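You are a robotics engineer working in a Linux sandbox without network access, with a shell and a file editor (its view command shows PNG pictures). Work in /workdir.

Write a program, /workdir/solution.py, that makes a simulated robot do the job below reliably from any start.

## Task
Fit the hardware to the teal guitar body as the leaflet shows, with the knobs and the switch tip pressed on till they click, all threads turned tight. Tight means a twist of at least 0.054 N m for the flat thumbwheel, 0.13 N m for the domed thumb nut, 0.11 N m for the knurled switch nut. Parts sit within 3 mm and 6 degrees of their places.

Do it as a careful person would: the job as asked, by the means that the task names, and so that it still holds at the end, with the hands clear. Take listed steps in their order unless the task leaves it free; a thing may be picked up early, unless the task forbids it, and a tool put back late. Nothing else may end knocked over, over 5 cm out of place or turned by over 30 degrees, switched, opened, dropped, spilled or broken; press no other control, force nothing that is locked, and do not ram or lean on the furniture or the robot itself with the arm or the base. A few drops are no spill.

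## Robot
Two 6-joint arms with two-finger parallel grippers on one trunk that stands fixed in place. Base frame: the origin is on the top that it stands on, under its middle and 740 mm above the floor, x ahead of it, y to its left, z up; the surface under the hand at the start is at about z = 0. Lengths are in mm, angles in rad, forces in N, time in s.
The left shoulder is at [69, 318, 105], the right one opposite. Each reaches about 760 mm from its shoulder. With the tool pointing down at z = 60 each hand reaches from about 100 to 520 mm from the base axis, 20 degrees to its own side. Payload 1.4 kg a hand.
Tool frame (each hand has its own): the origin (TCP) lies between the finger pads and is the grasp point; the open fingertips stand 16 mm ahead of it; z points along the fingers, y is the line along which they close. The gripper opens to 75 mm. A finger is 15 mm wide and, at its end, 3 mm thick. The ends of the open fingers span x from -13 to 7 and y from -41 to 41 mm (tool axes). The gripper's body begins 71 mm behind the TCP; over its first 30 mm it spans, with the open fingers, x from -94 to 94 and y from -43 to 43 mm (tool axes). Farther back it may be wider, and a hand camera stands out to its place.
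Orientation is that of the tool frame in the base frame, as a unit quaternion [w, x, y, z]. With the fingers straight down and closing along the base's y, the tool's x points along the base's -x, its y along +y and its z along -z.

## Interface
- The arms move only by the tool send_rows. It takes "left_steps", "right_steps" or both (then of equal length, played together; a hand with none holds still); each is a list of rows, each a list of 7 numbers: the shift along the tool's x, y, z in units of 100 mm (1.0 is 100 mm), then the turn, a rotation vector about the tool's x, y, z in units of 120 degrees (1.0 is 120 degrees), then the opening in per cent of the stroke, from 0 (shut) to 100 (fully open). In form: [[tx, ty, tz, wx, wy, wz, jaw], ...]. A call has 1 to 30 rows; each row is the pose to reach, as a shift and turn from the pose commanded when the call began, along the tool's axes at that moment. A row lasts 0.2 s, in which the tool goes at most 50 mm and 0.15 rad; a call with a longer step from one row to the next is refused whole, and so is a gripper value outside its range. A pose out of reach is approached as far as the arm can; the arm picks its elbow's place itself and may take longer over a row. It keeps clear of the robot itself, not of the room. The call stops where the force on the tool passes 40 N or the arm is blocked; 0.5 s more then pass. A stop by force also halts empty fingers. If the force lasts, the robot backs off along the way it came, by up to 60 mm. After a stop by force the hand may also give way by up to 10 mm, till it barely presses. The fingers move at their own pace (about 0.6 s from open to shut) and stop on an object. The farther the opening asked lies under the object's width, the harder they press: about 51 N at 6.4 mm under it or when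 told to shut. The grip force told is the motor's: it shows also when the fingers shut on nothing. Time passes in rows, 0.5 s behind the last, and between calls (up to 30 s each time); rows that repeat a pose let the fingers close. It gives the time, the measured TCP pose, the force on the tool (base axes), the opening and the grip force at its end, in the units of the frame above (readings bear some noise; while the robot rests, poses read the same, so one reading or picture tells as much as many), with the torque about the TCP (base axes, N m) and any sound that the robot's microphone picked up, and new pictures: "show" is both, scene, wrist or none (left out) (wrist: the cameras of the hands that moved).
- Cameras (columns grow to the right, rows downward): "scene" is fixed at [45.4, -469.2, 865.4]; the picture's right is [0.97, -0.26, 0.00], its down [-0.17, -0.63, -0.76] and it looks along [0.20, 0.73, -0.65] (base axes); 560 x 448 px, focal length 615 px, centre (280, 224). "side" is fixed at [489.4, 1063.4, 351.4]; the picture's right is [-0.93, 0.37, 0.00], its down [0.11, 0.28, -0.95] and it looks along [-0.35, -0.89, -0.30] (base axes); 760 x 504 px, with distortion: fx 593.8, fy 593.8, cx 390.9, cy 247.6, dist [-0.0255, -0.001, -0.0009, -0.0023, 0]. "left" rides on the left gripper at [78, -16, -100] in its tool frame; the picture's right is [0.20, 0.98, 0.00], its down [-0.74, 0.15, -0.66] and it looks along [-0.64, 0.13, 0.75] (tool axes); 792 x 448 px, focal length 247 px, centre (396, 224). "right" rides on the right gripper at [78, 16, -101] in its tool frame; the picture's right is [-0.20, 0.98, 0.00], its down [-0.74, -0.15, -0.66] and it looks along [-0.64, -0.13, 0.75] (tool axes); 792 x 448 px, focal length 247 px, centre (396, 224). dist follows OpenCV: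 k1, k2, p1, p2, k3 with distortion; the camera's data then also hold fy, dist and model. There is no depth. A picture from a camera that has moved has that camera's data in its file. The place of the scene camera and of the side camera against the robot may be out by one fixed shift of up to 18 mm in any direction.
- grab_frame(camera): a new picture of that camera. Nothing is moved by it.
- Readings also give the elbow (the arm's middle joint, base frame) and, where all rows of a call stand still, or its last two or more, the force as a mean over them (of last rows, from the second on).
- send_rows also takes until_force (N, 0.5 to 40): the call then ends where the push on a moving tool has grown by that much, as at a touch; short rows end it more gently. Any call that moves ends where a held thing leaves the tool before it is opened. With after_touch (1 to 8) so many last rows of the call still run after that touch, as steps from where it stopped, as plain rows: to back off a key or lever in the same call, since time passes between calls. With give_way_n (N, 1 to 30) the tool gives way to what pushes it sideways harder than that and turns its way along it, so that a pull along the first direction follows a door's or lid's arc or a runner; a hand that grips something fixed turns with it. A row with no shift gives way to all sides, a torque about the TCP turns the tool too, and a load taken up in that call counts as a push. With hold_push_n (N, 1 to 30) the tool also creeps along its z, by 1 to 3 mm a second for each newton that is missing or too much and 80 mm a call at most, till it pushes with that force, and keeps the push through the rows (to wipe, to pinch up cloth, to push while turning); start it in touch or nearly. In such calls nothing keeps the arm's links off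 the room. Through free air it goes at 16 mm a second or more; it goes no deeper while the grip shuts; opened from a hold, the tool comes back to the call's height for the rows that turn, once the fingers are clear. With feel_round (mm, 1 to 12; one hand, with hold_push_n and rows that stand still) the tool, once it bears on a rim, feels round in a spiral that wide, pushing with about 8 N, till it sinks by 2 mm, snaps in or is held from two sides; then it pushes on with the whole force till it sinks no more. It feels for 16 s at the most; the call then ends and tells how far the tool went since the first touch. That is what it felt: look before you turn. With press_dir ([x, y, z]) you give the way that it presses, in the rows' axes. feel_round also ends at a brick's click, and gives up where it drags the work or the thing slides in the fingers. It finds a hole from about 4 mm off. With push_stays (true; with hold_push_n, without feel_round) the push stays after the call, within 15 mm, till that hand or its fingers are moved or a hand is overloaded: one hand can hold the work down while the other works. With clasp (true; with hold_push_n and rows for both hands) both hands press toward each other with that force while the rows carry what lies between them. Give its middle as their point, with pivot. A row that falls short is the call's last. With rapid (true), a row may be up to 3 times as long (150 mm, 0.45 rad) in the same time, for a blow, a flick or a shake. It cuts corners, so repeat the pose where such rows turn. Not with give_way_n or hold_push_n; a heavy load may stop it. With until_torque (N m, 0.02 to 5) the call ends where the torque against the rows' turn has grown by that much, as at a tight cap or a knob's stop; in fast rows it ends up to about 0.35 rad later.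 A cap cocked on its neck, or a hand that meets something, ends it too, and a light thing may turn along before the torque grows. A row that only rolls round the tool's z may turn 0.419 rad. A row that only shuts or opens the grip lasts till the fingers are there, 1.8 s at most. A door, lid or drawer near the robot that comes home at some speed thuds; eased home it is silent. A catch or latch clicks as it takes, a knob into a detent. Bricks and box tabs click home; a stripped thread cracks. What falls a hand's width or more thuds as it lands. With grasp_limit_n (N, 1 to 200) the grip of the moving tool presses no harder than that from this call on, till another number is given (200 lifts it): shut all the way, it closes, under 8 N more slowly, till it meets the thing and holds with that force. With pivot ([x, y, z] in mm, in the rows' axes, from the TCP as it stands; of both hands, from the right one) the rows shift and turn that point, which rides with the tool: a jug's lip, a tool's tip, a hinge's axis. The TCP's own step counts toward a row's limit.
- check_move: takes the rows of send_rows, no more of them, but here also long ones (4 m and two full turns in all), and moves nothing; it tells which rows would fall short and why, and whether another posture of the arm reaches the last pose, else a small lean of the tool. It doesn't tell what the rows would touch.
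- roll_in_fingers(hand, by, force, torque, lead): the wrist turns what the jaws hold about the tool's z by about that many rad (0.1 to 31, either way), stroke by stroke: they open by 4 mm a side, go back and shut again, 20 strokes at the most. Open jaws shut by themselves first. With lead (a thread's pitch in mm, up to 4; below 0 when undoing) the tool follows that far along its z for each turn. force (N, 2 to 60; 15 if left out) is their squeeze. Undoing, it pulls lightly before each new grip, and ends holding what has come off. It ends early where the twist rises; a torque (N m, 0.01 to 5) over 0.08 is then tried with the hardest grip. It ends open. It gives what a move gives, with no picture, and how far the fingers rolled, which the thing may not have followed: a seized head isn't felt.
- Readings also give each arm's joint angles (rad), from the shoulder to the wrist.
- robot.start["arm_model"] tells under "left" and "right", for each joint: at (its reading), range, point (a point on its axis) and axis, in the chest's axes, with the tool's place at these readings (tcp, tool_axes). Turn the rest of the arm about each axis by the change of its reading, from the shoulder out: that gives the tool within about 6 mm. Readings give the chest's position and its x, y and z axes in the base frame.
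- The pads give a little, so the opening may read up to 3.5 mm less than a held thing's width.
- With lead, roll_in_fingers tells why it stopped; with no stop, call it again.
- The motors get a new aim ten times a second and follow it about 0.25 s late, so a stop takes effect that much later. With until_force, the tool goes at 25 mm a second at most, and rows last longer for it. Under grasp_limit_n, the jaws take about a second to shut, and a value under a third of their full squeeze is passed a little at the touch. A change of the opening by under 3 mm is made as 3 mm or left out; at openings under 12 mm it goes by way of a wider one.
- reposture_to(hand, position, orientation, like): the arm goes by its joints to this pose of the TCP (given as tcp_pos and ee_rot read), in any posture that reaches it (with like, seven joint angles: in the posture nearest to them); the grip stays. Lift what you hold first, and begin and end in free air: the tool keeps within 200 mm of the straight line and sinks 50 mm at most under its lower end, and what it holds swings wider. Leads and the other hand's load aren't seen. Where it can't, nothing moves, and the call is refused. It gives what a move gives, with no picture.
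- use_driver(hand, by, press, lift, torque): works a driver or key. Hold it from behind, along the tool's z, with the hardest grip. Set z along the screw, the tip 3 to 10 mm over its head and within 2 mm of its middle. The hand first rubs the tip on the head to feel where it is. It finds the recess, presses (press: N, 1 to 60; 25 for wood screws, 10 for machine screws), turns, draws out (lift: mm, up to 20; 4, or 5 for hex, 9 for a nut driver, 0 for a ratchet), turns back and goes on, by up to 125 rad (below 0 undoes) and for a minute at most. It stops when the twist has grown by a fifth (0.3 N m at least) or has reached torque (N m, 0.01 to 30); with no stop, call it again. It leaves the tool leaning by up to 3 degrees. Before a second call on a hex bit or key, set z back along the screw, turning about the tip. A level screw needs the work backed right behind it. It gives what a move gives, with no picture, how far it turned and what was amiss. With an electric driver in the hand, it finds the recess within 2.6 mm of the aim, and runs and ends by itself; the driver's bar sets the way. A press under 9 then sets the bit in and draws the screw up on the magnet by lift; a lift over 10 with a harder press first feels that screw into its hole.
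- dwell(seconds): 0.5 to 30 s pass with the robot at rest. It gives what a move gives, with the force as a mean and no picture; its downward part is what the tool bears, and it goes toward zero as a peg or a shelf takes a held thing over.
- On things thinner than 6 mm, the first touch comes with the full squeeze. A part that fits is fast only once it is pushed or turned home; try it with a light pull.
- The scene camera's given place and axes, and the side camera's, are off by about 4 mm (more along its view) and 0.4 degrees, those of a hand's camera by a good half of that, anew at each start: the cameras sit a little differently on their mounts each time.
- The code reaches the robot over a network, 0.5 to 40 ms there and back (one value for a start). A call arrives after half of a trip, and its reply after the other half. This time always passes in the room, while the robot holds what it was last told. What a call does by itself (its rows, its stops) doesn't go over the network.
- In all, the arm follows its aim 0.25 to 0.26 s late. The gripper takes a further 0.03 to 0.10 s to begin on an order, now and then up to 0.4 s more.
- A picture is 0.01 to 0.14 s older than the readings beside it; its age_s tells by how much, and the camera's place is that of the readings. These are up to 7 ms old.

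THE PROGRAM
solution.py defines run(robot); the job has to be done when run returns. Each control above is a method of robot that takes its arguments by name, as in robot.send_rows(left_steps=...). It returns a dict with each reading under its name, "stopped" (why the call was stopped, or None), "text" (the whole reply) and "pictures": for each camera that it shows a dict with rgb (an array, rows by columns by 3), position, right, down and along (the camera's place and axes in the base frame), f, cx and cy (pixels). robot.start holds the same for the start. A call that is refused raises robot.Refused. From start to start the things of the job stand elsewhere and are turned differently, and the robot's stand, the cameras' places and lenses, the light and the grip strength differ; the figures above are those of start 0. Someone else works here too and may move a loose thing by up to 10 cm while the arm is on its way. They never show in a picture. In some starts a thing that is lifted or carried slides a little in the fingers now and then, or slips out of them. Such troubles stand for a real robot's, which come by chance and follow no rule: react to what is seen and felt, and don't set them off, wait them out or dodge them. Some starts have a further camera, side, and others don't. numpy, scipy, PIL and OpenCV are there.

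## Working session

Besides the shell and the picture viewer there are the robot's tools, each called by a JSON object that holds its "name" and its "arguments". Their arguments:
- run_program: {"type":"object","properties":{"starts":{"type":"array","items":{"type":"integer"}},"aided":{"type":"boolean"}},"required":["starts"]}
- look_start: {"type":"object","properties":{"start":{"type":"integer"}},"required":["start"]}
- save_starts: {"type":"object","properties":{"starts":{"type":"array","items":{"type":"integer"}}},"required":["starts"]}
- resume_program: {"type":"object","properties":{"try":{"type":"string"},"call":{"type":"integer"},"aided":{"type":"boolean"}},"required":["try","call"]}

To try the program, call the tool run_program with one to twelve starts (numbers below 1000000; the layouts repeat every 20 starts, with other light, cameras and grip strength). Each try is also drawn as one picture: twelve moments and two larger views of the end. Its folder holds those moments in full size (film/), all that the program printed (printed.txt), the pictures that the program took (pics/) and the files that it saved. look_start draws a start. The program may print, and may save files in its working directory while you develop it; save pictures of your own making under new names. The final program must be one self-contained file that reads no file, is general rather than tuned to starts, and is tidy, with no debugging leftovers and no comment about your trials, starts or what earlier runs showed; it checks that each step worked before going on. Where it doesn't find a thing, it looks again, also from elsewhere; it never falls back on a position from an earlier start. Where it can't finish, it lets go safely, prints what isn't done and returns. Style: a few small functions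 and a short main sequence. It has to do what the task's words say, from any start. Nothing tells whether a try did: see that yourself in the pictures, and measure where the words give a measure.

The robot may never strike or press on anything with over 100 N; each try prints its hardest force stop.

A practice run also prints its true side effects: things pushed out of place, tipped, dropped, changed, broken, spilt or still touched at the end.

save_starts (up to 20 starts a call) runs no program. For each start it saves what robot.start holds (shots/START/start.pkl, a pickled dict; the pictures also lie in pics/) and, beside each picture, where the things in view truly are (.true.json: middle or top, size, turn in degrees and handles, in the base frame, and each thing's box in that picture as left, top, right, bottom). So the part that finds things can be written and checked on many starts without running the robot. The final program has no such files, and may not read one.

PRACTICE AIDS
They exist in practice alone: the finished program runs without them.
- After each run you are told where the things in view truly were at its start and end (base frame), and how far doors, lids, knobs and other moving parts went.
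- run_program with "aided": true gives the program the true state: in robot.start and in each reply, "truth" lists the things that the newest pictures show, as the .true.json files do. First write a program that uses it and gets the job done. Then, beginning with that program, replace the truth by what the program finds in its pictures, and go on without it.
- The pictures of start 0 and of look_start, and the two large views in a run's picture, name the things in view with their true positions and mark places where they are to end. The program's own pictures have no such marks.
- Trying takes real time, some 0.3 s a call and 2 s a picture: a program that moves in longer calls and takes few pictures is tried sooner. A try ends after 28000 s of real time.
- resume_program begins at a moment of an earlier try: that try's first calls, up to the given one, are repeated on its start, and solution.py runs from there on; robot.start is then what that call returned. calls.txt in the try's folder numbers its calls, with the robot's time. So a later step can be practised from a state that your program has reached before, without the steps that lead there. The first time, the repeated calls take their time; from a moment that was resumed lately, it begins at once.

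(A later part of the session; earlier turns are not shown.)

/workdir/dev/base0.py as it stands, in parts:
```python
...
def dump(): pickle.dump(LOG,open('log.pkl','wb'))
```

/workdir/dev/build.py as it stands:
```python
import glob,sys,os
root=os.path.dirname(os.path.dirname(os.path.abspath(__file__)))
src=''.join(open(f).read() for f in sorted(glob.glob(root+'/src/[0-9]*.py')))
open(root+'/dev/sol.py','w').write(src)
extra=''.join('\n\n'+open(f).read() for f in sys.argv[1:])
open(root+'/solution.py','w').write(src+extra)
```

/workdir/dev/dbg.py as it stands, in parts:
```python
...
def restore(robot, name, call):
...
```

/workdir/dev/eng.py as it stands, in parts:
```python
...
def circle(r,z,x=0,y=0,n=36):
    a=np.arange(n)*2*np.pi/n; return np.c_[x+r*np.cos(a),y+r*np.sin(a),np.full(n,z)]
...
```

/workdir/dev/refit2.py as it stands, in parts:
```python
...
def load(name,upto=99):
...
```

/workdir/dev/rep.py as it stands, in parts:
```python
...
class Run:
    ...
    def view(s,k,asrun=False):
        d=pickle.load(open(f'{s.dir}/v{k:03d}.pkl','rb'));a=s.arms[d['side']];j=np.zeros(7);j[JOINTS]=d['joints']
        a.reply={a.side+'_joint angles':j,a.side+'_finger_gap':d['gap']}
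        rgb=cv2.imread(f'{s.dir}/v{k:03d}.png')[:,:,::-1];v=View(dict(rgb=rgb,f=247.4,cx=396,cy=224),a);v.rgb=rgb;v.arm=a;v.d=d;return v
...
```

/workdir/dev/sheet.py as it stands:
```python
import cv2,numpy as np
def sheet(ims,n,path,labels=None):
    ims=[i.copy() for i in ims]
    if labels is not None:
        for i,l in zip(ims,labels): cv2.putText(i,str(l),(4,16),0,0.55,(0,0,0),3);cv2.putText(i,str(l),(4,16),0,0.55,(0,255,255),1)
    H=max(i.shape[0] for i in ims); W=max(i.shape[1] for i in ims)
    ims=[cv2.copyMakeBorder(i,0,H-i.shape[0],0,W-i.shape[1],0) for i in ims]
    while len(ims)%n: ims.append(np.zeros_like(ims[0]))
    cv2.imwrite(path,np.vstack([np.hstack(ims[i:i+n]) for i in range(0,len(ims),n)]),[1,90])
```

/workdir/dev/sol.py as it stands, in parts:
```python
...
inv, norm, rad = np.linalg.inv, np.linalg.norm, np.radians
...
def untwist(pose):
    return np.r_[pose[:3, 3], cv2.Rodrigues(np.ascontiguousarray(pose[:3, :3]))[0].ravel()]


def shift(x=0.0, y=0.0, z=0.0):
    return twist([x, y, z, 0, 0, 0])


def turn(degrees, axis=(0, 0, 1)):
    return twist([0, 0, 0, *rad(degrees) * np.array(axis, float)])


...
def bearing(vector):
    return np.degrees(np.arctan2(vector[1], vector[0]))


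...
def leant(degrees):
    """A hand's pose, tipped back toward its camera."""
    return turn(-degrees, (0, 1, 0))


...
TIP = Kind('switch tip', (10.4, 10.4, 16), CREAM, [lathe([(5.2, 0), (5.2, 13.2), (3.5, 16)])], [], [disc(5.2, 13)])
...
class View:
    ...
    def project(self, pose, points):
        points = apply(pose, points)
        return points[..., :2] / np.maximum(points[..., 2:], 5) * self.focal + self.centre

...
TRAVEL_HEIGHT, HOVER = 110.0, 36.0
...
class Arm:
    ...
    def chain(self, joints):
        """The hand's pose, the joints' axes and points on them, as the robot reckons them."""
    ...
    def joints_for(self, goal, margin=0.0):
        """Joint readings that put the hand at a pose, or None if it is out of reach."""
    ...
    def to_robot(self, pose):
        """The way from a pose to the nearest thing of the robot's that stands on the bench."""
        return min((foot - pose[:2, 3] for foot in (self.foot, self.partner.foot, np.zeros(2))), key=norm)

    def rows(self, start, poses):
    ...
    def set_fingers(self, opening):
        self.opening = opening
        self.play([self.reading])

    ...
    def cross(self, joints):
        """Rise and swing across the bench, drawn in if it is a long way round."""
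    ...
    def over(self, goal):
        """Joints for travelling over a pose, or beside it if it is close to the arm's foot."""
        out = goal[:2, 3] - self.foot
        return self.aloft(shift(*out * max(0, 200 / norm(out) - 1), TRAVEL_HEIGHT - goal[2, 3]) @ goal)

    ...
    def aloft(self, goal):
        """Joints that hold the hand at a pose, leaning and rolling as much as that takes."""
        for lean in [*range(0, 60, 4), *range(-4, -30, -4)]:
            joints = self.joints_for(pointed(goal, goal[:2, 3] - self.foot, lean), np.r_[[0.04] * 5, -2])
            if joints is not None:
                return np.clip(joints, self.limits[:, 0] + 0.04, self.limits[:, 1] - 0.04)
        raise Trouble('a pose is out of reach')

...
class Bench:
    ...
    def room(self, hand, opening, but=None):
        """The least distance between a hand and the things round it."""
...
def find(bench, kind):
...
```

```bash
cd /workdir; grep -n "CHECKPOINT 728" -A20000 runs/033_start93/log.txt | grep -v "check\|cpu" | cut -c1-250 | head -90; grep -n "CHECKPOINT 728" -A600 runs/033_start93/log.txt | grep check | cut -c1-130 | awk 'NR%25==0'; grep "switch tip" runs/033_start93/log.txt | head -3
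```

```text
1102:CHECKPOINT 728 11 switch tip 
1103-    arm right 0
1105-  #729 t=863.8 rows r n=1  z=124.1 Fz=0.0 gap=24.4 
1106-  #730 t=865.0 rows l n=1  z=125.1 Fz=-2.5 gap=22.9 
1107-  #731 t=867.4 rows l n=9  z=128.2 Fz=2.3 gap=22.9 
1110-  #734 t=868.2 rows l n=1  z=128.0 Fz=-0.6 gap=22.9 
1112-  #735 t=869.8 rows r n=1  z=124.1 Fz=0.4 gap=24.4 
2665-TROUBLE the switch tip is out of reach
2666-    arm right 0
2667-  #2287 t=969.7 rows l n=18  z=135.7 Fz=1.1 gap=74.8 
2668-  [view 170]
2669-  #2289 t=970.9 rows l n=2  z=133.5 Fz=0.9 gap=74.8 
2670-  [view 171]
2671-  #2291 t=972.7 rows l n=5  z=131.8 Fz=0.9 gap=74.8 
2672-  [view 172]
2673-  #2293 t=974.7 rows l n=6  z=135.5 Fz=1.3 gap=74.8 
2674-  [view 173]
2675-  #2295 t=975.9 rows l n=2  z=135.6 Fz=-0.1 gap=74.8 
2676-  [view 174]
2677-  #2297 t=978.4 rows l n=8  z=136.6 Fz=-2.0 gap=74.8 
2678-  [view 175]
2679-  #2299 t=980.3 rows l n=5  z=136.9 Fz=0.0 gap=74.8 
2680-  [view 176]
2681-  #2301 t=982.8 rows l n=8  z=132.8 Fz=-0.5 gap=74.8 
2682-  [view 177]
2683-  #2303 t=984.1 rows l n=3  z=135.7 Fz=-1.5 gap=74.8 
2684-  [view 178]
2685-  #2305 t=987.4 rows l n=12  z=134.0 Fz=0.7 gap=74.8 
2686-  [view 179]
2687-  #2307 t=989.1 rows l n=5  z=134.0 Fz=-2.5 gap=74.8 
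2688-  [view 180]
2689-  #2309 t=990.6 rows l n=4  z=136.6 Fz=0.6 gap=74.8 
2690-  [view 181]
2691-  #2311 t=993.1 rows l n=8  z=132.4 Fz=3.2 gap=74.8 
2692-  [view 182]
2693-  #2313 t=995.1 rows l n=6  z=136.2 Fz=1.7 gap=74.8 
2694-  [view 183]
2695-  #2315 t=996.0 rows r n=1  z=124.1 Fz=0.1 gap=24.4 
2697-  #2317 t=997.5 rows l n=1  z=135.5 Fz=0.4 gap=24.1 
2699-  #2318 t=999.5 rows r n=1  z=124.1 Fz=0.4 gap=24.4 
3734-  #3353 t=1065.8 rows l n=9  z=129.5 Fz=1.1 gap=24.1 
3735-  #3354 t=1067.1 rows l n=4  z=66.0 Fz=12.4 gap=23.8 
3736-  [view 184]
3737-    spot [107.7  193.52   1.49   0.01   0.01  -0.  ] score 0.87 moved [-1.95 -0.47] 0
3738-  #3356 t=1068.6 rows l n=4  z=61.2 Fz=26.0 gap=23.8 left hand out of reach, approached as far as the arm can: row 4 (row 4: the arm would meet the robot's body; short by 9.0 mm and 0.017 rad)
3739-  #3357 t=1069.3 rows l n=1  z=61.2 Fz=26.2 gap=23.8 
3740-  #3358 t=1070.8 rows l n=4  z=103.4 Fz=-1.2 gap=75.0 
3741-  #3359 t=1072.5 rows l n=6  z=125.9 Fz=-1.4 gap=75.0 
3742-  [view 185]
3743-    dropped [(array([247.5 ,  83.38,  44.2 ,   0.  ,   0.  ,   0.  ]), np.float64(0.68))]
3744-  #3361 t=1073.5 rows l n=1  z=129.0 Fz=-0.1 gap=75.0 
3745-  [view 186]
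3746-    dropped [(array([247.5 ,  83.38,  44.2 ,   0.  ,   0.  ,   0.  ]), np.float64(0.68))]
3747-  #3363 t=1076.0 rows l n=8  z=125.4 Fz=1.6 gap=75.0 
3748-  [view 187]
3749-    dropped [(array([247.5 ,  83.38,  44.2 ,   0.  ,   0.  ,   0.  ]), np.float64(0.68)), (array([108.79, 193.68,   1.48,   0.  ,   0.  ,   0.03]), np.float64(0.93))]
3750-TROUBLE the robot is in the way of its left hand
3751-    arm right 0
3753-  #3365 t=1077.5 rows r n=1  z=124.1 Fz=0.0 gap=24.4 
3754-  #3366 t=1080.2 rows l n=9  z=126.8 Fz=-1.0 gap=75.0 
3757-  #3369 t=1081.4 rows l n=1  z=126.9 Fz=-1.4 gap=23.8 
3759-  #3370 t=1083.4 rows r n=1  z=124.1 Fz=-0.2 gap=24.4 
5180-  #4791 t=1168.9 rows l n=11  z=130.5 Fz=-0.5 gap=23.8 
5181-  #4792 t=1170.3 rows l n=4  z=73.1 Fz=-0.8 gap=23.8 stopped in row 4 (left hand): the force on the tool passed its limit at 40 N (the readings are from after the stop)
5182-  #4793 t=1171.1 rows l n=1  z=73.1 Fz=0.4 gap=23.8 
5183-  #4794 t=1172.5 rows l n=4  z=127.1 Fz=-1.3 gap=74.8 
5184-  #4795 t=1174.0 rows l n=5  z=127.1 Fz=0.7 gap=74.8 
5185-  [view 188]
5186-    dropped []
5187-  #4797 t=1174.9 rows l n=1  z=127.5 Fz=0.6 gap=74.8 
5188-  [view 189]
5189-    dropped []
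5190-  #4799 t=1177.2 rows l n=8  z=125.4 Fz=0.2 gap=74.8 
5191-  [view 190]
5192-    dropped [(array([109.1 , 192.53,   1.51,   0.  ,   0.  ,   0.03]), np.float64(0.93))]
5193-TROUBLE the left hand stopped in row 4 (left hand): the force on the tool passed its limit at 40 N (the readings are from after the stop); the commanded pose is now the measured one
5194-    arm right 0
5195-  #4801 t=1178.4 rows r n=1  z=124.1 Fz=-0.1 gap=24.4 
5196-  #4802 t=1181.2 rows l n=10  z=127.4 Fz=-0.8 gap=74.8 
5199-  #4805 t=1182.4 rows l n=1  z=127.4 Fz=-0.7 gap=24.1 
5201-  #4806 t=1183.8 rows r n=1  z=124.1 Fz=0.3 gap=24.4 
6745-TROUBLE the switch tip is out of reach
6746-    arm right 0
6748-  #6349 t=1279.2 rows l n=18  z=133.2 Fz=-1.5 gap=74.8 
6749-  [view 191]
6750-  #6351 t=1280.4 rows l n=2  z=132.8 Fz=-1.4 gap=74.8 
6751-  [view 192]
6752-  #6353 t=1282.3 rows l n=5  z=132.8 Fz=0.1 gap=74.8 
6753-  [view 193]
6754-  #6355 t=1284.2 rows l n=6  z=136.8 Fz=-1.6 gap=74.8 
1136-    check left hand would fall short: row 7, 8, 9, 10 (row 7: the arm would meet the robot's body; short by 6.0 mm and 0
1161-    check right hand would fall short: row 7, 8, 9, 10 (row 7: the arm would meet the robot's body; short by 21.0 mm and
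1186-    check left hand would fall short: row 9, 10 (row 9: the arm would meet the robot's body; short by 8.0 mm and 0.0 rad
1211-    check right hand would fall short: row 7, 8, 9, 10 (row 7: the arm would meet the robot's body; short by 18.0 mm and
1236-    check left hand would fall short: row 7, 8, 9, 10 (row 7: the arm would meet the robot's body; short by 17.0 mm and 
1261-    check left hand would fall short: row 7, 8, 9, 10 (row 7: the arm would meet the robot's body; short by 15.0 mm and 
1286-    check right hand would fall short: row 7, 8, 9, 10 (row 7: the arm would meet the robot's body; short by 26.0 mm and
1311-    check left hand would fall short: row 7, 8, 9, 10 (row 7: the arm would meet the robot's body; short by 9.0 mm and 0
1336-    check right hand would fall short: row 7, 8, 9, 10 (row 7: the arm would meet the robot's body; short by 15.0 mm and
1361-    check right hand would fall short: row 7, 8, 9, 10 (row 7: the arm would meet the robot's body; short by 23.0 mm and
1386-    check right hand would fall short: row 7, 8, 9, 10 (row 7: the arm would meet the robot's body; short by 19.0 mm and
1411-    check left hand would fall short: row 8, 9, 10 (row 8: the arm would meet the robot's body; short by 37.0 mm and 0.0
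1436-    check left hand would fall short: row 7, 8, 9, 10 (row 7: the arm would meet the robot's body; short by 8.0 mm and 0
1461-    check left hand would fall short: row 7, 8, 9, 10 (row 7: the arm would meet the robot's body; short by 15.0 mm and 
1486-    check right hand would fall short: row 7, 8, 9, 10 (row 7: the arm would meet the robot's body; short by 15.0 mm and
1511-    check right hand would fall short: row 7, 8, 9, 10 (row 7: the arm would meet the robot's body; short by 14.0 mm and
1536-    check right hand would fall short: row 7, 8, 9, 10 (row 7: the arm would meet the robot's body; short by 18.0 mm and
1561-    check right hand would fall short: row 7, 8, 9, 10 (row 7: the arm would meet the robot's body; short by 23.0 mm and
1586-    check left hand would fall short: row 8, 9, 10 (row 8: the arm would meet the robot's body; short by 32.0 mm and 0.0
1611-    check right hand would fall short: row 7, 8, 9, 10 (row 7: the arm would meet the robot's body; short by 17.0 mm and
1636-    check right hand would fall short: row 7, 8, 9, 10 (row 7: the arm would meet the robot's body; short by 27.0 mm and
1661-    check left hand would fall short: row 7, 8, 9, 10 (row 7: the arm would meet the robot's body; short by 21.0 mm and 
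1686-    check left hand would fall short: row 8, 9, 10 (row 8: the arm would meet the robot's body; short by 34.0 mm and 0.0
switch tip [108.91 192.54  -0.08   0.     0.   -93.41] 0.855890903078882
CHECKPOINT 728 11 switch tip 
TROUBLE the switch tip is out of reach
```

```bash
cd /workdir; ls runs/033_start93/film runs/033_start93/pics | head -30; sed -n 1102,1140p runs/033_start93/log.txt | cut -c1-200; grep -n "CHECKPOINT 546" -A1500 runs/033_start95/log.txt | grep -v check | sed -n 8,70p | cut -c1-250
```

```text
runs/033_start93/film:
00_0s.png
01_55s.png
02_108s.png
03_180s.png
04_276s.png
05_424s.png
06_586s.png
07_765s.png
08_944s.png
09_1161s.png
10_1427s.png
11_1719s.png

runs/033_start93/pics:
000_left.json
000_left.png
000_right.json
000_right.png
000_scene.json
000_scene.png
000_side.json
000_side.png
002_left.json
002_left.png
006_right.json
006_right.png
008_right.json
008_right.png
011_right.json
CHECKPOINT 728 11 switch tip 
    arm right 0
  cpu 0.9
  #729 t=863.8 rows r n=1  z=124.1 Fz=0.0 gap=24.4 
  #730 t=865.0 rows l n=1  z=125.1 Fz=-2.5 gap=22.9 
  #731 t=867.4 rows l n=9  z=128.2 Fz=2.3 gap=22.9 
    check right hand would fall short: row 7, 8, 9, 10 (row 7: the arm would meet the robot's body; short by 23.0 mm and
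    check right hand would fall short: row 7, 8, 9, 10 (row 7: the arm would meet the robot's body; short by 20.0 mm and
  #734 t=868.2 rows l n=1  z=128.0 Fz=-0.6 gap=22.9 
  cpu 0.9
  #735 t=869.8 rows r n=1  z=124.1 Fz=0.4 gap=24.4 
  cpu 1.3
    check left hand would fall short: row 7, 8, 9, 10 (row 7: the arm would meet the robot's body; short by 27.0 mm and 
    check left hand would fall short: row 7, 8, 9, 10 (row 7: the arm would meet the robot's body; short by 33.0 mm and 
    check left hand would fall short: row 7, 8, 9, 10 (row 7: the arm would meet the robot's body; short by 14.0 mm and 
    check left hand would fall short: row 7, 8, 9, 10 (row 7: the arm would meet the robot's body; short by 29.0 mm and 
    check left hand would fall short: row 7, 8, 9, 10 (row 7: the arm would meet the robot's body; short by 10.0 mm and 
    check left hand would fall short: row 7, 8, 9, 10 (row 7: the arm would meet the robot's body; short by 21.0 mm and 
    check left hand would fall short: row 7, 8, 9, 10 (row 7: the arm would meet the robot's body; short by 18.0 mm and 
    check left hand would fall short: row 7, 8, 9, 10 (row 7: the arm would meet the robot's body; short by 19.0 mm and 
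    check left hand would fall short: row 7, 8, 9, 10 (row 7: the arm would meet the robot's body; short by 24.0 mm and 
    check left hand would fall short: row 7, 8, 9, 10 (row 7: the arm would meet the robot's body; short by 20.0 mm and 
    check left hand would fall short: row 7, 8, 9, 10 (row 7: the arm would meet the robot's body; short by 25.0 mm and 
    check left hand would fall short: row 7, 8, 9, 10 (row 7: the arm would meet the robot's body; short by 21.0 mm and 
    check left hand would fall short: row 7, 8, 9, 10 (row 7: the arm would meet the robot's body; short by 27.0 mm and 
    check left hand would fall short: row 7, 8, 9, 10 (row 7: the arm would meet the robot's body; short by 20.0 mm and 
    check left hand would fall short: row 7, 8, 9, 10 (row 7: the arm would meet the robot's body; short by 25.0 mm and 
    check right hand would fall short: row 7, 8, 9, 10 (row 7: the arm would meet the robot's body; short by 23.0 mm and
    check right hand would fall short: row 7, 8, 9, 10 (row 7: the arm would meet the robot's body; short by 20.0 mm and
    check left hand would fall short: row 7, 8, 9, 10 (row 7: the arm would meet the robot's body; short by 21.0 mm and 
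    check left hand would fall short: row 7, 8, 9, 10 (row 7: the arm would meet the robot's body; short by 14.0 mm and 
    check left hand would fall short: row 7, 8, 9, 10 (row 7: the arm would meet the robot's body; short by 19.0 mm and 
    check left hand would fall short: row 7, 8, 9, 10 (row 7: the arm would meet the robot's body; short by 9.0 mm and 0
    check left hand would fall short: row 7, 8, 9, 10 (row 7: the arm would meet the robot's body; short by 19.0 mm and 
    check left hand would fall short: row 7, 8, 9, 10 (row 7: the arm would meet the robot's body; short by 6.0 mm and 0
    check left hand would fall short: row 7, 8, 9, 10 (row 7: the arm would meet the robot's body; short by 17.0 mm and 
    check left hand would fall short: row 7, 8, 9, 10 (row 7: the arm would meet the robot's body; short by 13.0 mm and 
    check left hand would fall short: row 7, 8, 9, 10 (row 7: the arm would meet the robot's body; short by 16.0 mm and 
    check left hand would fall short: row 7, 8, 9, 10 (row 7: the arm would meet the robot's body; short by 19.0 mm and 
914-  cpu 0.8
1023-  #675 t=692.5 rows l n=7  z=124.7 Fz=0.6 gap=23.2 
1655-  #1308 t=748.4 rows l n=10  z=121.2 Fz=1.5 gap=23.2 
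1656-  #1309 t=749.9 rows l n=5  z=47.8 Fz=1.1 gap=23.2 
1657-  [view 146]
1658-    spot [ 99.43 239.26   3.1    0.02  -0.01  -0.02] score 0.94 moved [-0.36 -0.39] 0
1659-  #1311 t=751.0 rows l n=2  z=30.0 Fz=3.2 gap=23.2 
1660-  #1312 t=752.2 rows l n=3  z=27.3 Fz=13.9 gap=23.0 
1661-  #1313 t=753.7 rows l n=5 {'hold_push_n': 3} z=27.8 Fz=5.7 gap=23.0 
1662-  #1314 t=755.3 rows l n=5 {'hold_push_n': 3} z=27.8 Fz=4.8 gap=23.0 
1663-  [view 147]
1664-    part [ 99.17 238.21   3.21   0.    -0.   -77.85] like 0.89
1665-    landed False [-0.67  1.14]
1666-  #1316 t=756.1 rows l n=1  z=28.6 Fz=4.3 gap=22.8 
1667-  #1317 t=757.7 rows l n=2  z=27.4 Fz=16.7 gap=24.6 
1668-  #1318 t=758.6 rows l n=5 {'hold_push_n': 3} z=27.8 Fz=10.1 gap=24.8 left hand out of reach, approached as far as the arm can: row 2 (row 2: the arm would meet the robot's body; short by 0.0 mm and 0.0 rad)
1669-  #1319 t=759.4 rows l n=1  z=27.8 Fz=9.8 gap=24.8 
1670-  #1320 t=760.7 rows l n=1  z=29.6 Fz=5.7 gap=74.6 left hand out of reach, approached as far as the arm can: row 1 (row 1: the arm would meet the robot's body; short by 13.0 mm and 0.0 rad)
1671-TROUBLE the robot is in the way of its left hand
1672-    arm left 0
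1673-  #1321 t=761.6 rows l n=1  z=41.3 Fz=-0.9 gap=75.0 
1674-  #1322 t=763.0 rows l n=4  z=123.1 Fz=-1.0 gap=75.0 
1675-  #1323 t=765.8 rows l n=11  z=136.6 Fz=0.2 gap=75.0 
1676-  [view 148]
1677-  #1325 t=767.3 rows l n=3  z=136.5 Fz=1.2 gap=75.0 
1678-  [view 149]
1679-  #1327 t=769.2 rows l n=5  z=138.8 Fz=1.2 gap=75.0 
1680-  [view 150]
1681-  #1329 t=771.4 rows l n=6  z=136.5 Fz=-3.0 gap=75.0 
1682-  [view 151]
1683-  #1331 t=772.7 rows l n=2  z=135.3 Fz=-0.2 gap=75.0 
1684-  [view 152]
1685-  #1333 t=775.3 rows l n=8  z=134.3 Fz=-2.2 gap=75.0 
1686-  [view 153]
1687-  #1335 t=777.2 rows l n=5  z=135.9 Fz=-2.7 gap=75.0 
1688-  [view 154]
1689-  #1337 t=779.6 rows l n=8  z=137.5 Fz=0.5 gap=75.0 
1690-  [view 155]
1691-  #1339 t=781.1 rows l n=3  z=134.9 Fz=1.3 gap=75.0 
1692-  [view 156]
1693-  #1341 t=784.6 rows l n=12  z=137.4 Fz=0.9 gap=75.0 
1694-  [view 157]
1695-  #1343 t=786.5 rows l n=5  z=135.4 Fz=-3.1 gap=75.0 
1696-  [view 158]
1697-  #1345 t=788.2 rows l n=4  z=135.0 Fz=-0.4 gap=75.0 
1698-  [view 159]
1699-  #1347 t=790.7 rows l n=8  z=138.4 Fz=0.5 gap=75.0 
1700-  [view 160]
1701-  #1349 t=793.0 rows l n=7  z=134.9 Fz=0.0 gap=75.0 
1702-  [view 161]
1703-  #1351 t=796.3 rows l n=12  z=138.4 Fz=0.8 gap=75.0 
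1704-  [view 162]
1705-  #1353 t=797.6 rows l n=2  z=136.2 Fz=0.5 gap=75.0 
1706-  [view 163]
1707-  #1355 t=799.6 rows l n=5  z=138.9 Fz=1.4 gap=75.0 
1708-  [view 164]
1709-  #1357 t=801.7 rows l n=6  z=134.9 Fz=-1.8 gap=75.0 
1710-  [view 165]
1711-  #1359 t=803.0 rows l n=2  z=136.7 Fz=1.2 gap=75.0 
1712-  [view 166]
1713-  #1361 t=805.5 rows l n=8  z=134.3 Fz=2.6 gap=75.0 
1714-  [view 167]
1715-  #1363 t=807.3 rows l n=5  z=136.0 Fz=0.0 gap=75.0 
```

View /workdir/runs/033_start93/film.png

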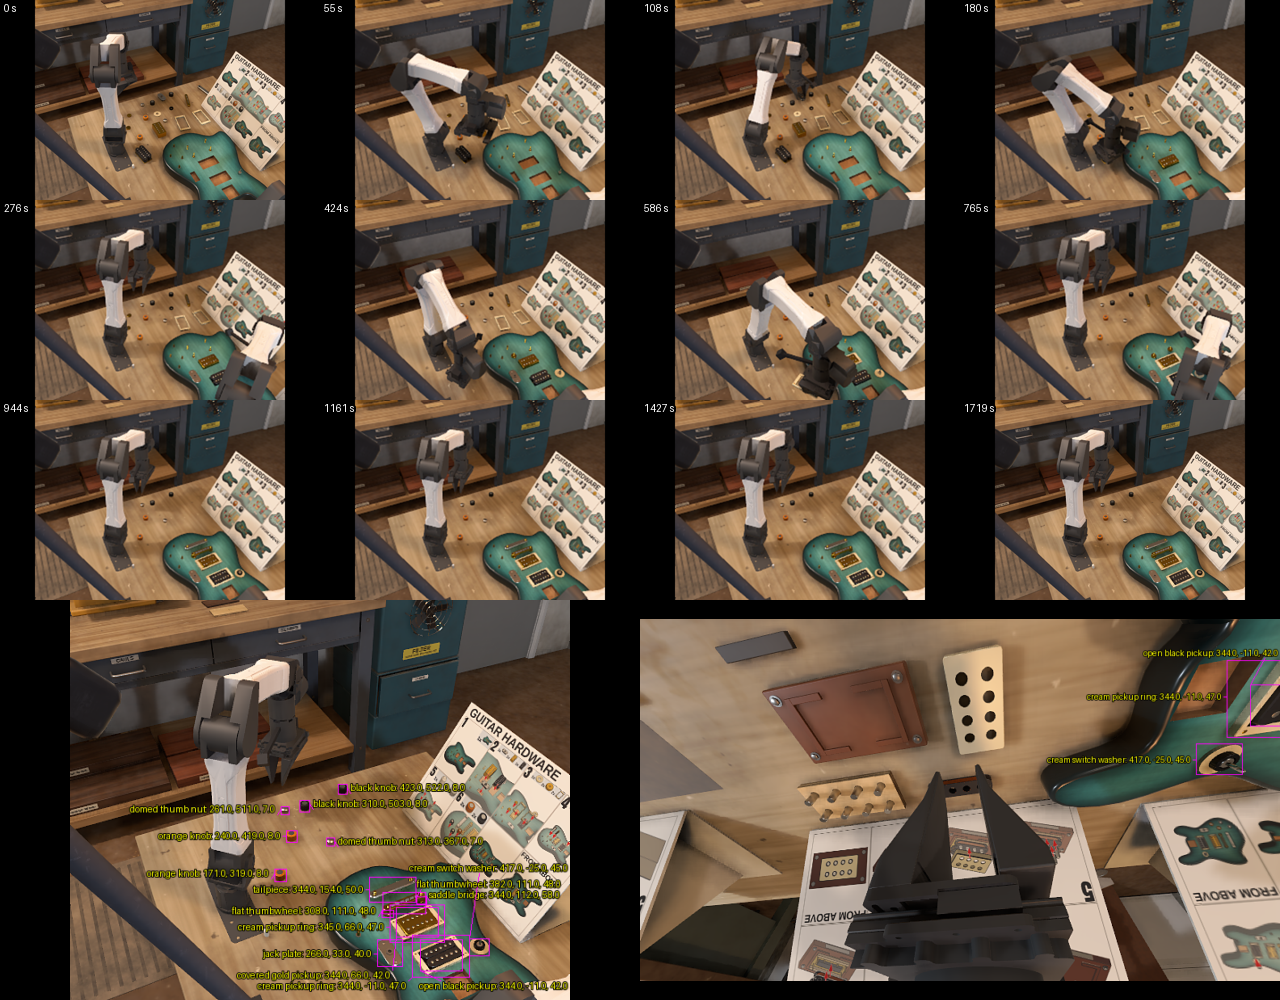

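```bash
cd /workdir; python3 - <<'P'
import pickle, numpy as np
for k in range(20):
    s=pickle.load(open(f'shots/{k}/start.pkl','rb'))
    print(k, np.round(s['pictures']['scene']['position']), 'side' in s['pictures'] and np.round(s['pictures']['side']['position']), s['chest position'], np.round(s['arm_model']['left']['point'][0]))
P
cd dev; python3 - <<'P'
import cv2, numpy as np
a=cv2.imread('../runs/033_start93/pics/000_side.png'); b=cv2.imread('../runs/033_start93/pics/000_scene.png')
b=cv2.resize(b,(630,504)); cv2.imwrite('/tmp/a.png',np.hstack([a,b]))
P
```

```text
0 [  45. -469.  865.] [ 489. 1063.  351.] [0.1, 0.0, 105.0] [ 60. 300. -41.]
1 [910. 863. 827.] [-379.  674.  525.] [0.0, -0.1, 105.2] [ 60. 300. -41.]
2 [-291. -434.  766.] [ 10. 852. 456.] [-0.2, -0.1, 105.1] [ 60. 300. -41.]
3 [ -16. -396.  899.] [621. 953. 504.] [0.1, -0.0, 104.7] [ 60. 300. -41.]
4 [ -85. -424.  866.] [-57. 913. 379.] [0.1, 0.1, 105.0] [ 60. 300. -41.]
5 [-147. -448.  801.] [ 989. 1096.  566.] [0.1, -0.1, 105.1] [ 60. 300. -41.]
6 [  60. -522.  856.] [827. 634. 309.] [-0.0, -0.1, 105.0] [ 60. 300. -41.]
7 [-150. -427.  873.] [-111.  828.  422.] [0.1, 0.1, 105.2] [ 60. 300. -41.]
8 [979. 607. 473.] [-411. 1243.  455.] [0.0, 0.1, 105.1] [ 60. 300. -41.]
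9 [-163. -395.  862.] [-621. -804.  542.] [-0.1, 0.2, 105.2] [ 60. 300. -41.]
10 [ 423. -531.  774.] [-244.  986.  316.] [-0.2, 0.0, 105.1] [ 60. 300. -41.]
11 [-292.  889.  360.] [707. 930. 360.] [0.1, 0.0, 105.1] [ 60. 300. -41.]
12 [ -98. -386.  913.] [ 208. -852.  368.] [0.2, -0.1, 105.3] [ 60. 300. -41.]
13 [  10. -611.  764.] [ 501. 1002.  525.] [0.1, -0.1, 105.2] [ 60. 300. -41.]
14 [ -50. -437.  914.] [ 299. 1274.  381.] [0.1, -0.1, 104.9] [ 60. 300. -41.]
15 [981. 513. 719.] [-289. -590.  569.] [-0.1, -0.1, 104.9] [ 60. 300. -41.]
16 [ -98. -440.  819.] [934. 705. 474.] [-0.0, 0.2, 105.0] [ 60. 300. -41.]
17 [-222. -403.  843.] [-207. -751.  342.] [-0.4, 0.1, 104.9] [ 60. 300. -41.]
18 [ -84. -435.  830.] [247. 836. 491.] [-0.1, 0.1, 104.8] [ 60. 300. -41.]
19 [999.  26. 776.] [-435.  931.  335.] [0.2, 0.1, 104.9] [ 60. 300. -41.]
```

View /tmp/a.png

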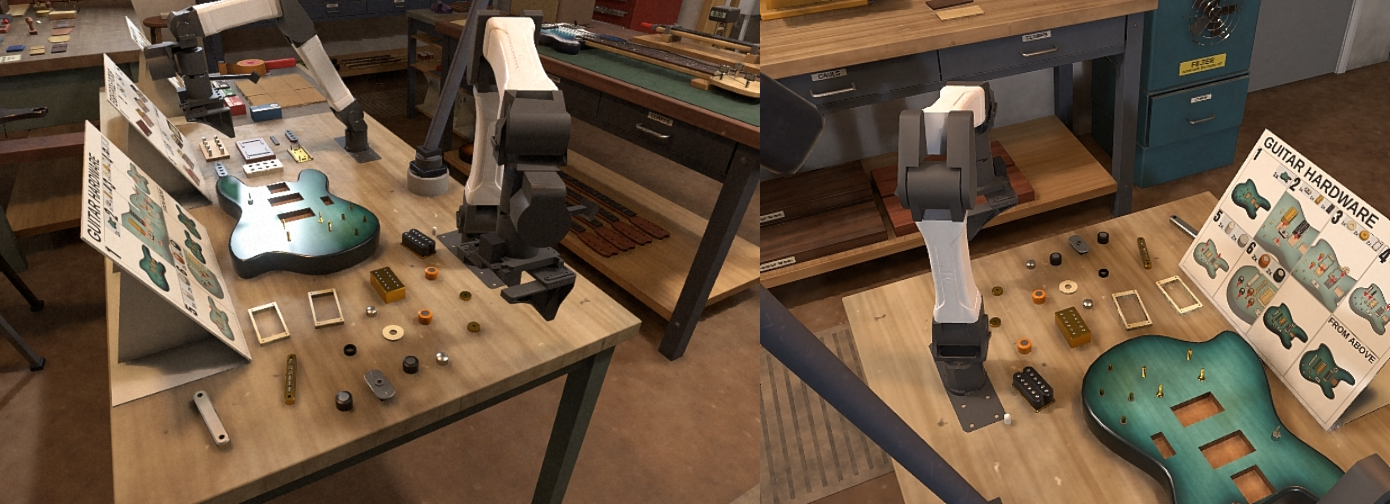

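```bash
cd /workdir/dev; cat > e_grip.py <<'P'
import re
def run(robot):
    name, call = ('033_start93', 728) if robot.start['pictures']['scene']['position'][0] < 400 else ('033_start95', 546)
    bench, _ = restore(robot, name, call)
    res = []; arm = bench.arms[0]; part = find(bench, TIP)
    arm.opening = 24
    arm.cross(arm.aloft(shift(*arm.foot, TRAVEL_HEIGHT) @ turn(0) @ shift(260)))
    arm.set_fingers(24)
    for z in (0, 8):
            P = shift(*part.place, z); toward = arm.to_robot(P); toward /= norm(toward); out = bearing(-toward)
            for roll, pitch, side in itertools.product(range(-105, 106, 15), (0, 10, 20, 28), (0, 12, 24)):
                hand = P @ turn(out + roll) @ turn(side * (-1 if roll >= 0 else 1) * -1, (1, 0, 0)) @ leant(-pitch)
                stages = [arm.joints_for(shift(*toward * b) @ hand @ shift(z=h), 0.02) for b, h in ((0, HOVER - z), (0, 18 - z), (0, 0), (4, 0), (8, 0), (12, 0))]
                if any(j is None for j in stages[:3]): continue
                try: route = [*np.linspace(arm.over(arm.hand), arm.over(hand), 6), *[j for j in stages if j is not None]]
                except Trouble: continue
                text = robot.check_move(**{arm.side + '_steps': arm.rows(arm.reading, [arm.chain(j)[0] for j in route])})['text']
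                bad = [] if 'every row' in text else [int(k) for k in re.search(r'short: row ([0-9, ]+)', text).group(1).replace(',', ' ').split()]
                short = re.search(r'short by ([0-9.]+)', text)
                res.append((int(part.place[0]), int(part.place[1]) + 1000 * z, roll, pitch, side, bad, float(short.group(1)) if short else 0, hand, stages[2], text[:150], bench.room(hand, 24, part), arm.chain(stages[2])[0]))
            pickle.dump(res, open('res.pkl', 'wb'))
P
cat > pr.py <<'P'
import pickle, numpy as np, sys, itertools
from sol import *
res=pickle.load(open(f'../runs/{sys.argv[1]}/res.pkl','rb'))
D={r[:5]:r for r in res}
for xy in dict.fromkeys(r[:2] for r in res):
    r=D[(*xy,60,0,0)]
    print(xy, 'nominal - true', r[11][:3,3]-r[7][:3,3], np.degrees(untwist(r[11]@inv(r[7]))[3:]))
    print('           '+''.join('%10d'%r for r in range(-105,106,15)))
    for side in sorted({r[4] for r in res}):
        for pitch in sorted({r[3] for r in res}):
            row=''
            for roll in range(-105,106,15):
                r=D.get((*xy,roll,pitch,side))
                row+=' '+('         ' if r is None else ''.join('.' if k in r[5] else c for k,c in zip(range(7,13),'HhG123'))+('%3d'%np.clip(r[10],-99,99) if 9 not in r[5] else '   '))
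            print('s%2d p%2d    '%(side,pitch)+row)
P
python3 build.py dbg.py e_grip.py
```

```text
(no output)
```

{"name": "run_program", "arguments": {"starts": [93,95]}}

```text
start 93: the program ran to its end; ended at 30 s after 362 calls; force stops 0; side effects: none; picture: runs/034_start93/film.png
truly, at the start (base frame, mm): open black pickup middle [148.0, 227.0, 13.0], turned 12.0 degrees; cream pickup ring middle [377.0, 322.0, 4.0], turned -11.0 degrees; covered gold pickup middle [261.0, 321.0, 13.0], turned 0.0 degrees; cream pickup ring middle [474.0, 318.0, 4.0], turned -1.0 degrees; saddle bridge middle [476.0, 449.0, 7.0], turned -19.0 degrees; tailpiece middle [591.0, 473.0, 7.0], turned 10.0 degrees; jack plate middle [369.0, 520.0, 9.0], turned -85.0 degrees; cream switch washer middle [301.0, 425.0, 2.0], turned -92.0 degrees; flat thumbwheel middle [147.0, 397.0, 3.0], turned -101.0 degrees; domed thumb nut middle [261.0, 511.0, 7.0], turned -60.0 degrees; flat thumbwheel middle [178.0, 471.0, 3.0], turned -75.0 degrees; domed thumb nut middle [313.0, 367.0, 7.0], turned -75.0 degrees; black knob middle [423.0, 522.0, 8.0], turned -119.0 degrees; black knob middle [310.0, 503.0, 8.0], turned -104.0 degrees; orange knob middle [171.0, 319.0, 8.0], turned -87.0 degrees; orange knob middle [240.0, 419.0, 8.0], turned -100.0 degrees
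truly, at the end (base frame, mm): open black pickup middle [148.0, 227.0, 13.0], turned 12.0 degrees; cream pickup ring middle [377.0, 322.0, 4.0], turned -11.0 degrees; covered gold pickup middle [261.0, 321.0, 13.0], turned 0.0 degrees; cream pickup ring middle [474.0, 318.0, 4.0], turned -1.0 degrees; saddle bridge middle [476.0, 449.0, 7.0], turned -19.0 degrees; tailpiece middle [591.0, 473.0, 7.0], turned 10.0 degrees; jack plate middle [369.0, 520.0, 9.0], turned -85.0 degrees; cream switch washer middle [301.0, 425.0, 2.0], turned -92.0 degrees; flat thumbwheel middle [147.0, 397.0, 3.0], turned -101.0 degrees; domed thumb nut middle [261.0, 511.0, 7.0], turned -60.0 degrees; flat thumbwheel middle [178.0, 471.0, 3.0], turned -75.0 degrees; domed thumb nut middle [313.0, 367.0, 7.0], turned -75.0 degrees; black knob middle [423.0, 522.0, 8.0], turned -119.0 degrees; black knob middle [310.0, 503.0, 8.0], turned -104.0 degrees; orange knob middle [171.0, 319.0, 8.0], turned -87.0 degrees; orange knob middle [240.0, 419.0, 8.0], turned -100.0 degrees

start 95: the program ran to its end; ended at 37 s after 363 calls; force stops 0; side effects: none; picture: runs/034_start95/film.png
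truly, at the start (base frame, mm): open black pickup middle [216.0, 445.0, 13.0], turned -5.0 degrees; cream pickup ring middle [380.0, 416.0, 4.0], turned -1.0 degrees; covered gold pickup middle [311.0, 434.0, 13.0], turned 8.0 degrees; cream pickup ring middle [459.0, 418.0, 4.0], turned -17.0 degrees; saddle bridge middle [422.0, 577.0, 7.0], turned 8.0 degrees; tailpiece middle [483.0, 598.0, 7.0], turned 28.0 degrees; jack plate middle [377.0, 621.0, 9.0], turned -90.0 degrees; cream switch washer middle [290.0, 536.0, 2.0], turned -86.0 degrees; flat thumbwheel middle [150.0, 646.0, 3.0], turned -87.0 degrees; domed thumb nut middle [274.0, 629.0, 7.0], turned -90.0 degrees; flat thumbwheel middle [272.0, 586.0, 3.0], turned -79.0 degrees; domed thumb nut middle [160.0, 566.0, 7.0], turned -104.0 degrees; black knob middle [376.0, 558.0, 8.0], turned -112.0 degrees; black knob middle [321.0, 591.0, 8.0], turned -115.0 degrees; orange knob middle [114.0, 424.0, 8.0], turned -118.0 degrees; orange knob middle [242.0, 527.0, 8.0], turned -108.0 degrees
truly, at the end (base frame, mm): open black pickup middle [216.0, 445.0, 13.0], turned -5.0 degrees; cream pickup ring middle [380.0, 416.0, 4.0], turned -1.0 degrees; covered gold pickup middle [311.0, 434.0, 13.0], turned 8.0 degrees; cream pickup ring middle [459.0, 418.0, 4.0], turned -17.0 degrees; saddle bridge middle [422.0, 577.0, 7.0], turned 8.0 degrees; tailpiece middle [483.0, 598.0, 7.0], turned 28.0 degrees; jack plate middle [377.0, 621.0, 9.0], turned -90.0 degrees; cream switch washer middle [290.0, 536.0, 2.0], turned -86.0 degrees; flat thumbwheel middle [150.0, 646.0, 3.0], turned -87.0 degrees; domed thumb nut middle [274.0, 629.0, 7.0], turned -90.0 degrees; flat thumbwheel middle [272.0, 586.0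, 3.0], turned -79.0 degrees; domed thumb nut middle [160.0, 566.0, 7.0], turned -104.0 degrees; black knob middle [376.0, 558.0, 8.0], turned -112.0 degrees; black knob middle [321.0, 591.0, 8.0], turned -115.0 degrees; orange knob middle [114.0, 424.0, 8.0], turned -118.0 degrees; orange knob middle [242.0, 527.0, 8.0], turned -108.0 degrees
```

```bash
cd /workdir/dev; python3 pr.py 034_start93; python3 pr.py 034_start95
```

```text
(108, 192) nominal - true [-10.87086744  18.45837032   1.31049997] [3.91909446 3.78040092 4.03535437]
                 -105       -90       -75       -60       -45       -30       -15         0        15        30        45        60        75        90       105
s 0 p 0     ......    ......    ......    ......    ......    ......    ......    ......    ......    ......    ......    ......    ......    ......    ......   
s 0 p10     ......    ......    ......    ......    ......    ......    ......    ......    ......    H.....    ......    ......    ......    ......    ......   
s 0 p20     ......    ......    ......    ......    ......    ......    ......    H.....    HhG1..  4 HhG12.  4 HhG1..  5 H.....    ......    ......    ......   
s 0 p28     ......    ......    ......    ......    ......    H.....    H.....    HhG1..  9 HhG12.-12 HhG123-12 HhG12.  0 H.....    H.....    ......    ......   
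s12 p 0     ......    ......    ......    ......    ......    ......    ......    ......    ......    ......    ......    ......    ......    ......    ......   
s12 p10     ......    ......    ......    ......    ......    ......    ......    ......    H.....    HhG1.. 32 H.....    ......    ......    ......    ......   
s12 p20     ......    ......    ......    H.....    H.....    H.....    H.....    H.....    HhG12. 12 HhG12. 12 HhG1..  9 H.....    H.....    ......    ......   
s12 p28     ......    ......    ......    H.....    H.....    H.....    Hh....    HhG1.. 16 HhG123 -3 HhG123 -3 HhG12. -2 HhG...-17 H.....    H.....    H.....   
s24 p 0     H.....    H.....    H.....    H.....    H.....    ......    ......    ......    ......    H.G1.. 52 ......    ......    ......    ......    H.....   
s24 p10     ......    H.....    H.....    H.....    H.....    H.....    H.....    ......    HhG1.. 36 HhG1.. 36 H.....    H.....    H.....    H.....    H.....   
s24 p20     ......    H.....    H.....    H.....    H.....    H.....    H.....    HhG1.. 33 HhG12. 18 HhG12. 18 HhG1.. 13 Hh....    H.....    H.....    H.....   
s24 p28     ......    ......    H.....    Hh....    Hh....    Hh....    Hh....    HhG12. 25 HhG123  3 HhG123  3 HhG1..  3 HhG...-17 Hh....    Hh....    Hh....   
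(108, 8192) nominal - true [-10.76451325  18.35265446   1.28038942] [3.91962496 3.77928512 4.03640741]
                 -105       -90       -75       -60       -45       -30       -15         0        15        30        45        60        75        90       105
s 0 p 0     ......    ......    ......    ......    ......    ......    ......    ......    ......    ......    ......    ......    ......    ......    ......   
s 0 p10     ......    ......    ......    ......    ......    ......    ......    ......    ......    H.....    ......    ......    ......    ......    ......   
s 0 p20     ......    ......    ......    ......    ......    ......    ......    ......    H.....    HhG1.. 12 H.....    ......    ......    ......    ......   
s 0 p28     ......    ......    ......    ......    ......    ......    H.....    H.....    HhG1.. -4 HhG12. -4 H.G...  0 H.....    ......    ......    ......   
s12 p 0     ......    ......    ......    ......    ......    ......    ......    ......    ......    ......    ......    ......    ......    ......    ......   
s12 p10     ......    ......    ......    ......    ......    ......    ......    ......    ......    H.....    ......    ......    ......    ......    ......   
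s12 p20     ......    ......    ......    ......    ......    ......    H.....    ......    H.G1.. 20 HhG1.. 20 H.....    H.....    ......    ......    ......   
s12 p28     ......    ......    ......    H.....    H.....    H.....    H.....    H.....    HhG1..  4 HhG1..  4 Hh....    H.....    H.....    H.....    ......   
s24 p 0     H.....    ......    ......    H.....    ......    ......    ......    ......    ......    H.G1.. 60 ......    ......    ......    ......    ......   
s24 p10     ......    ......    H.....    H.....    H.....    H.....    H.....    ......    H.....    HhG1.. 44 H.....    H.....    ......    ......    H.....   
s24 p20     ......    ......    H.....    H.....    H.....    H.....    H.....    H.....    HhG1.. 26 HhG1.. 26 Hh....    H.....    H.....    H.....    H.....   
s24 p28     ......    ......    H.....    H.....    H.....    H.....    H.....    HhG1.. 25 HhG12. 11 HhG1.. 11 Hh....    H.....    H.....    H.....    H.....   
(99, 239) nominal - true [10.58131758 -5.19649138  0.4718058 ] [-1.05196607 -2.34191374 -0.43969375]
                 -105       -90       -75       -60       -45       -30       -15         0        15        30        45        60        75        90       105
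s 0 p 0     ......    ......    ......    ......    ......    ......    ......    ......    ......    ......    ......    ......    ......    ......    ......   
s 0 p10     ......    ......    ......    ......    ......    ......    ......    ......    ......    ......    HhG... 18 ......    ......    ......    ......   
s 0 p20     ......    ......    ......    ......    ......    ......    ......    ......    ......    Hh....    HhG12.  4 HhG123  4 ......    ......    ......   
s 0 p28     ......    ......    ......    ......    ......    ......    ......    H.....    H.....    HhG...-12 HhG123-12 HhG123-12 HhG123-12 ......    ......   
s12 p 0     ......    ......    ......    ......    ......    ......    ......    ......    ......    ......    ......    ......    ......    ......    ......   
s12 p10     ......    ......    ......    ......    ......    ......    ......    ......    ......    ......    HhG1.. 13 HhG12. 13 Hh....    ......    ......   
s12 p20     ......    ......    ......    ......    ......    ......    ......    ......    ......    HhG1.. 12 HhG123  1 HhG123 -5 HhG123 -5 Hh....    ......   
s12 p28     ......    ......    ......    ......    ......    ......    H.....    ......    HhG1.. -3 HhG123 -3 HhG123 -4 HhG123-22 HhG123-22 HhG12.-22 ......   
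s24 p 0     ......    ......    ......    H.....    H.....    Hh....    H.....    ......    ......    ......    ......    ......    ......    ......    H.....   
s24 p10     ......    ......    ......    ......    H.....    Hh....    H.....    ......    ......    ......    H.....    HhG1..  0 HhG1..  0 HhG...  0 Hh....   
s24 p20     ......    ......    ......    ......    H.....    Hh....    Hh....    ......    ......    HhG12. 18 HhG123  6 HhG123-17 HhG123-17 HhG123-17 HhG1..-11
s24 p28     ......    ......    ......    ......    H.....    Hh....    Hh....    ......    HhG1..  3 HhG123  3 HhG123 -2 HhG123-30 HhG123-33 HhG123-33 HhG12. -4
(99, 8239) nominal - true [10.51446556 -5.18044925  0.51292247] [-1.06000719 -2.34461707 -0.44887725]
                 -105       -90       -75       -60       -45       -30       -15         0        15        30        45        60        75        90       105
s 0 p 0     ......    ......    ......    ......    ......    ......    ......    ......    ......    ......    ......    ......    ......    ......    ......   
s 0 p10     ......    ......    ......    ......    ......    ......    ......    ......    ......    ......    Hh....    ......    ......    ......    ......   
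s 0 p20     ......    ......    ......    ......    ......    ......    ......    ......    ......    Hh....    HhG12. 10 HhG12. 11 ......    ......    ......   
s 0 p28     ......    ......    ......    ......    ......    ......    ......    ......    H.....    HhG1.. -4 HhG123 -4 HhG123 -4 HhG12. -4 ......    ......   
s12 p 0     ......    ......    ......    ......    ......    ......    ......    ......    ......    ......    ......    ......    ......    ......    ......   
s12 p10     ......    ......    ......    ......    ......    ......    ......    ......    ......    ......    HhG... 19 HhG1.. 17 H.....    ......    ......   
s12 p20     ......    ......    ......    ......    ......    ......    ......    ......    ......    HhG... 17 HhG12.  2 HhG123  2 HhG12.  2 H.....    ......   
s12 p28     ......    ......    ......    ......    ......    ......    ......    ......    H.....    HhG12.  4 HhG123 -4 HhG123-14 HhG123-14 HhG1..-14 ......   
s24 p 0     ......    ......    ......    ......    H.....    H.....    ......    ......    ......    ......    ......    ......    ......    ......    ......   
s24 p10     ......    ......    ......    ......    ......    H.....    H.....    ......    ......    ......    H.....    H.....    Hh....    H.....    H.....   
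s24 p20     ......    ......    ......    ......    ......    H.....    H.....    ......    ......    HhG1.. 22 HhG123  5 HhG123 -9 HhG123 -9 HhG123 -9 HhG1.. -9
s24 p28     ......    ......    ......    ......    ......    H.....    H.....    ......    Hh....    HhG12. 11 HhG123 -2 HhG123-25 HhG123-25 HhG123-25 HhG1.. -4
```

```bash
cd /workdir/dev; cat vw.py; python3 - <<'P'
from rep import *
import cv2
R=Run('033_start95'); out=[]
for k in (146,147,149,150,151,152,163,164):
    v=R.view(k); im=cv2.imread(f'../runs/033_start95/v{k:03d}.png')
    p=v.project(inv(v.camera),np.array([[99.3,239,8]]))[0]
    x,y=np.clip(p.astype(int),[100,75],[692,373]); c=cv2.resize(im[y-75:y+75,x-100:x+100],None,fx=2,fy=2,interpolation=cv2.INTER_CUBIC)
    cv2.circle(c,(int(2*(p[0]-x+100)),int(2*(p[1]-y+75))),3,(0,0,255),1); cv2.putText(c,str(k),(5,20),0,.7,(0,255,255),2); out.append(c)
cv2.imwrite('/tmp/a.png',np.vstack([np.hstack(out[:4]),np.hstack(out[4:])]))
P
```

```text
from rep import *
# usage: vw.py run k1 k2 ... : crops round the fingertips
R=Run(sys.argv[1]);ims=[];ks=[int(k) for k in sys.argv[2:]]
for k in ks:
    v=R.view(k);im=canvas(v,2,.75);u=v.project(inv(v.arm.mount),[0,0,0])*2
    ims.append(cv2.getRectSubPix(im,(300,260),(float(u[0]),float(u[1])+20)))
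sheet(ims,min(5,len(ks)),'../view/a.jpg',[str(k) for k in ks])
```

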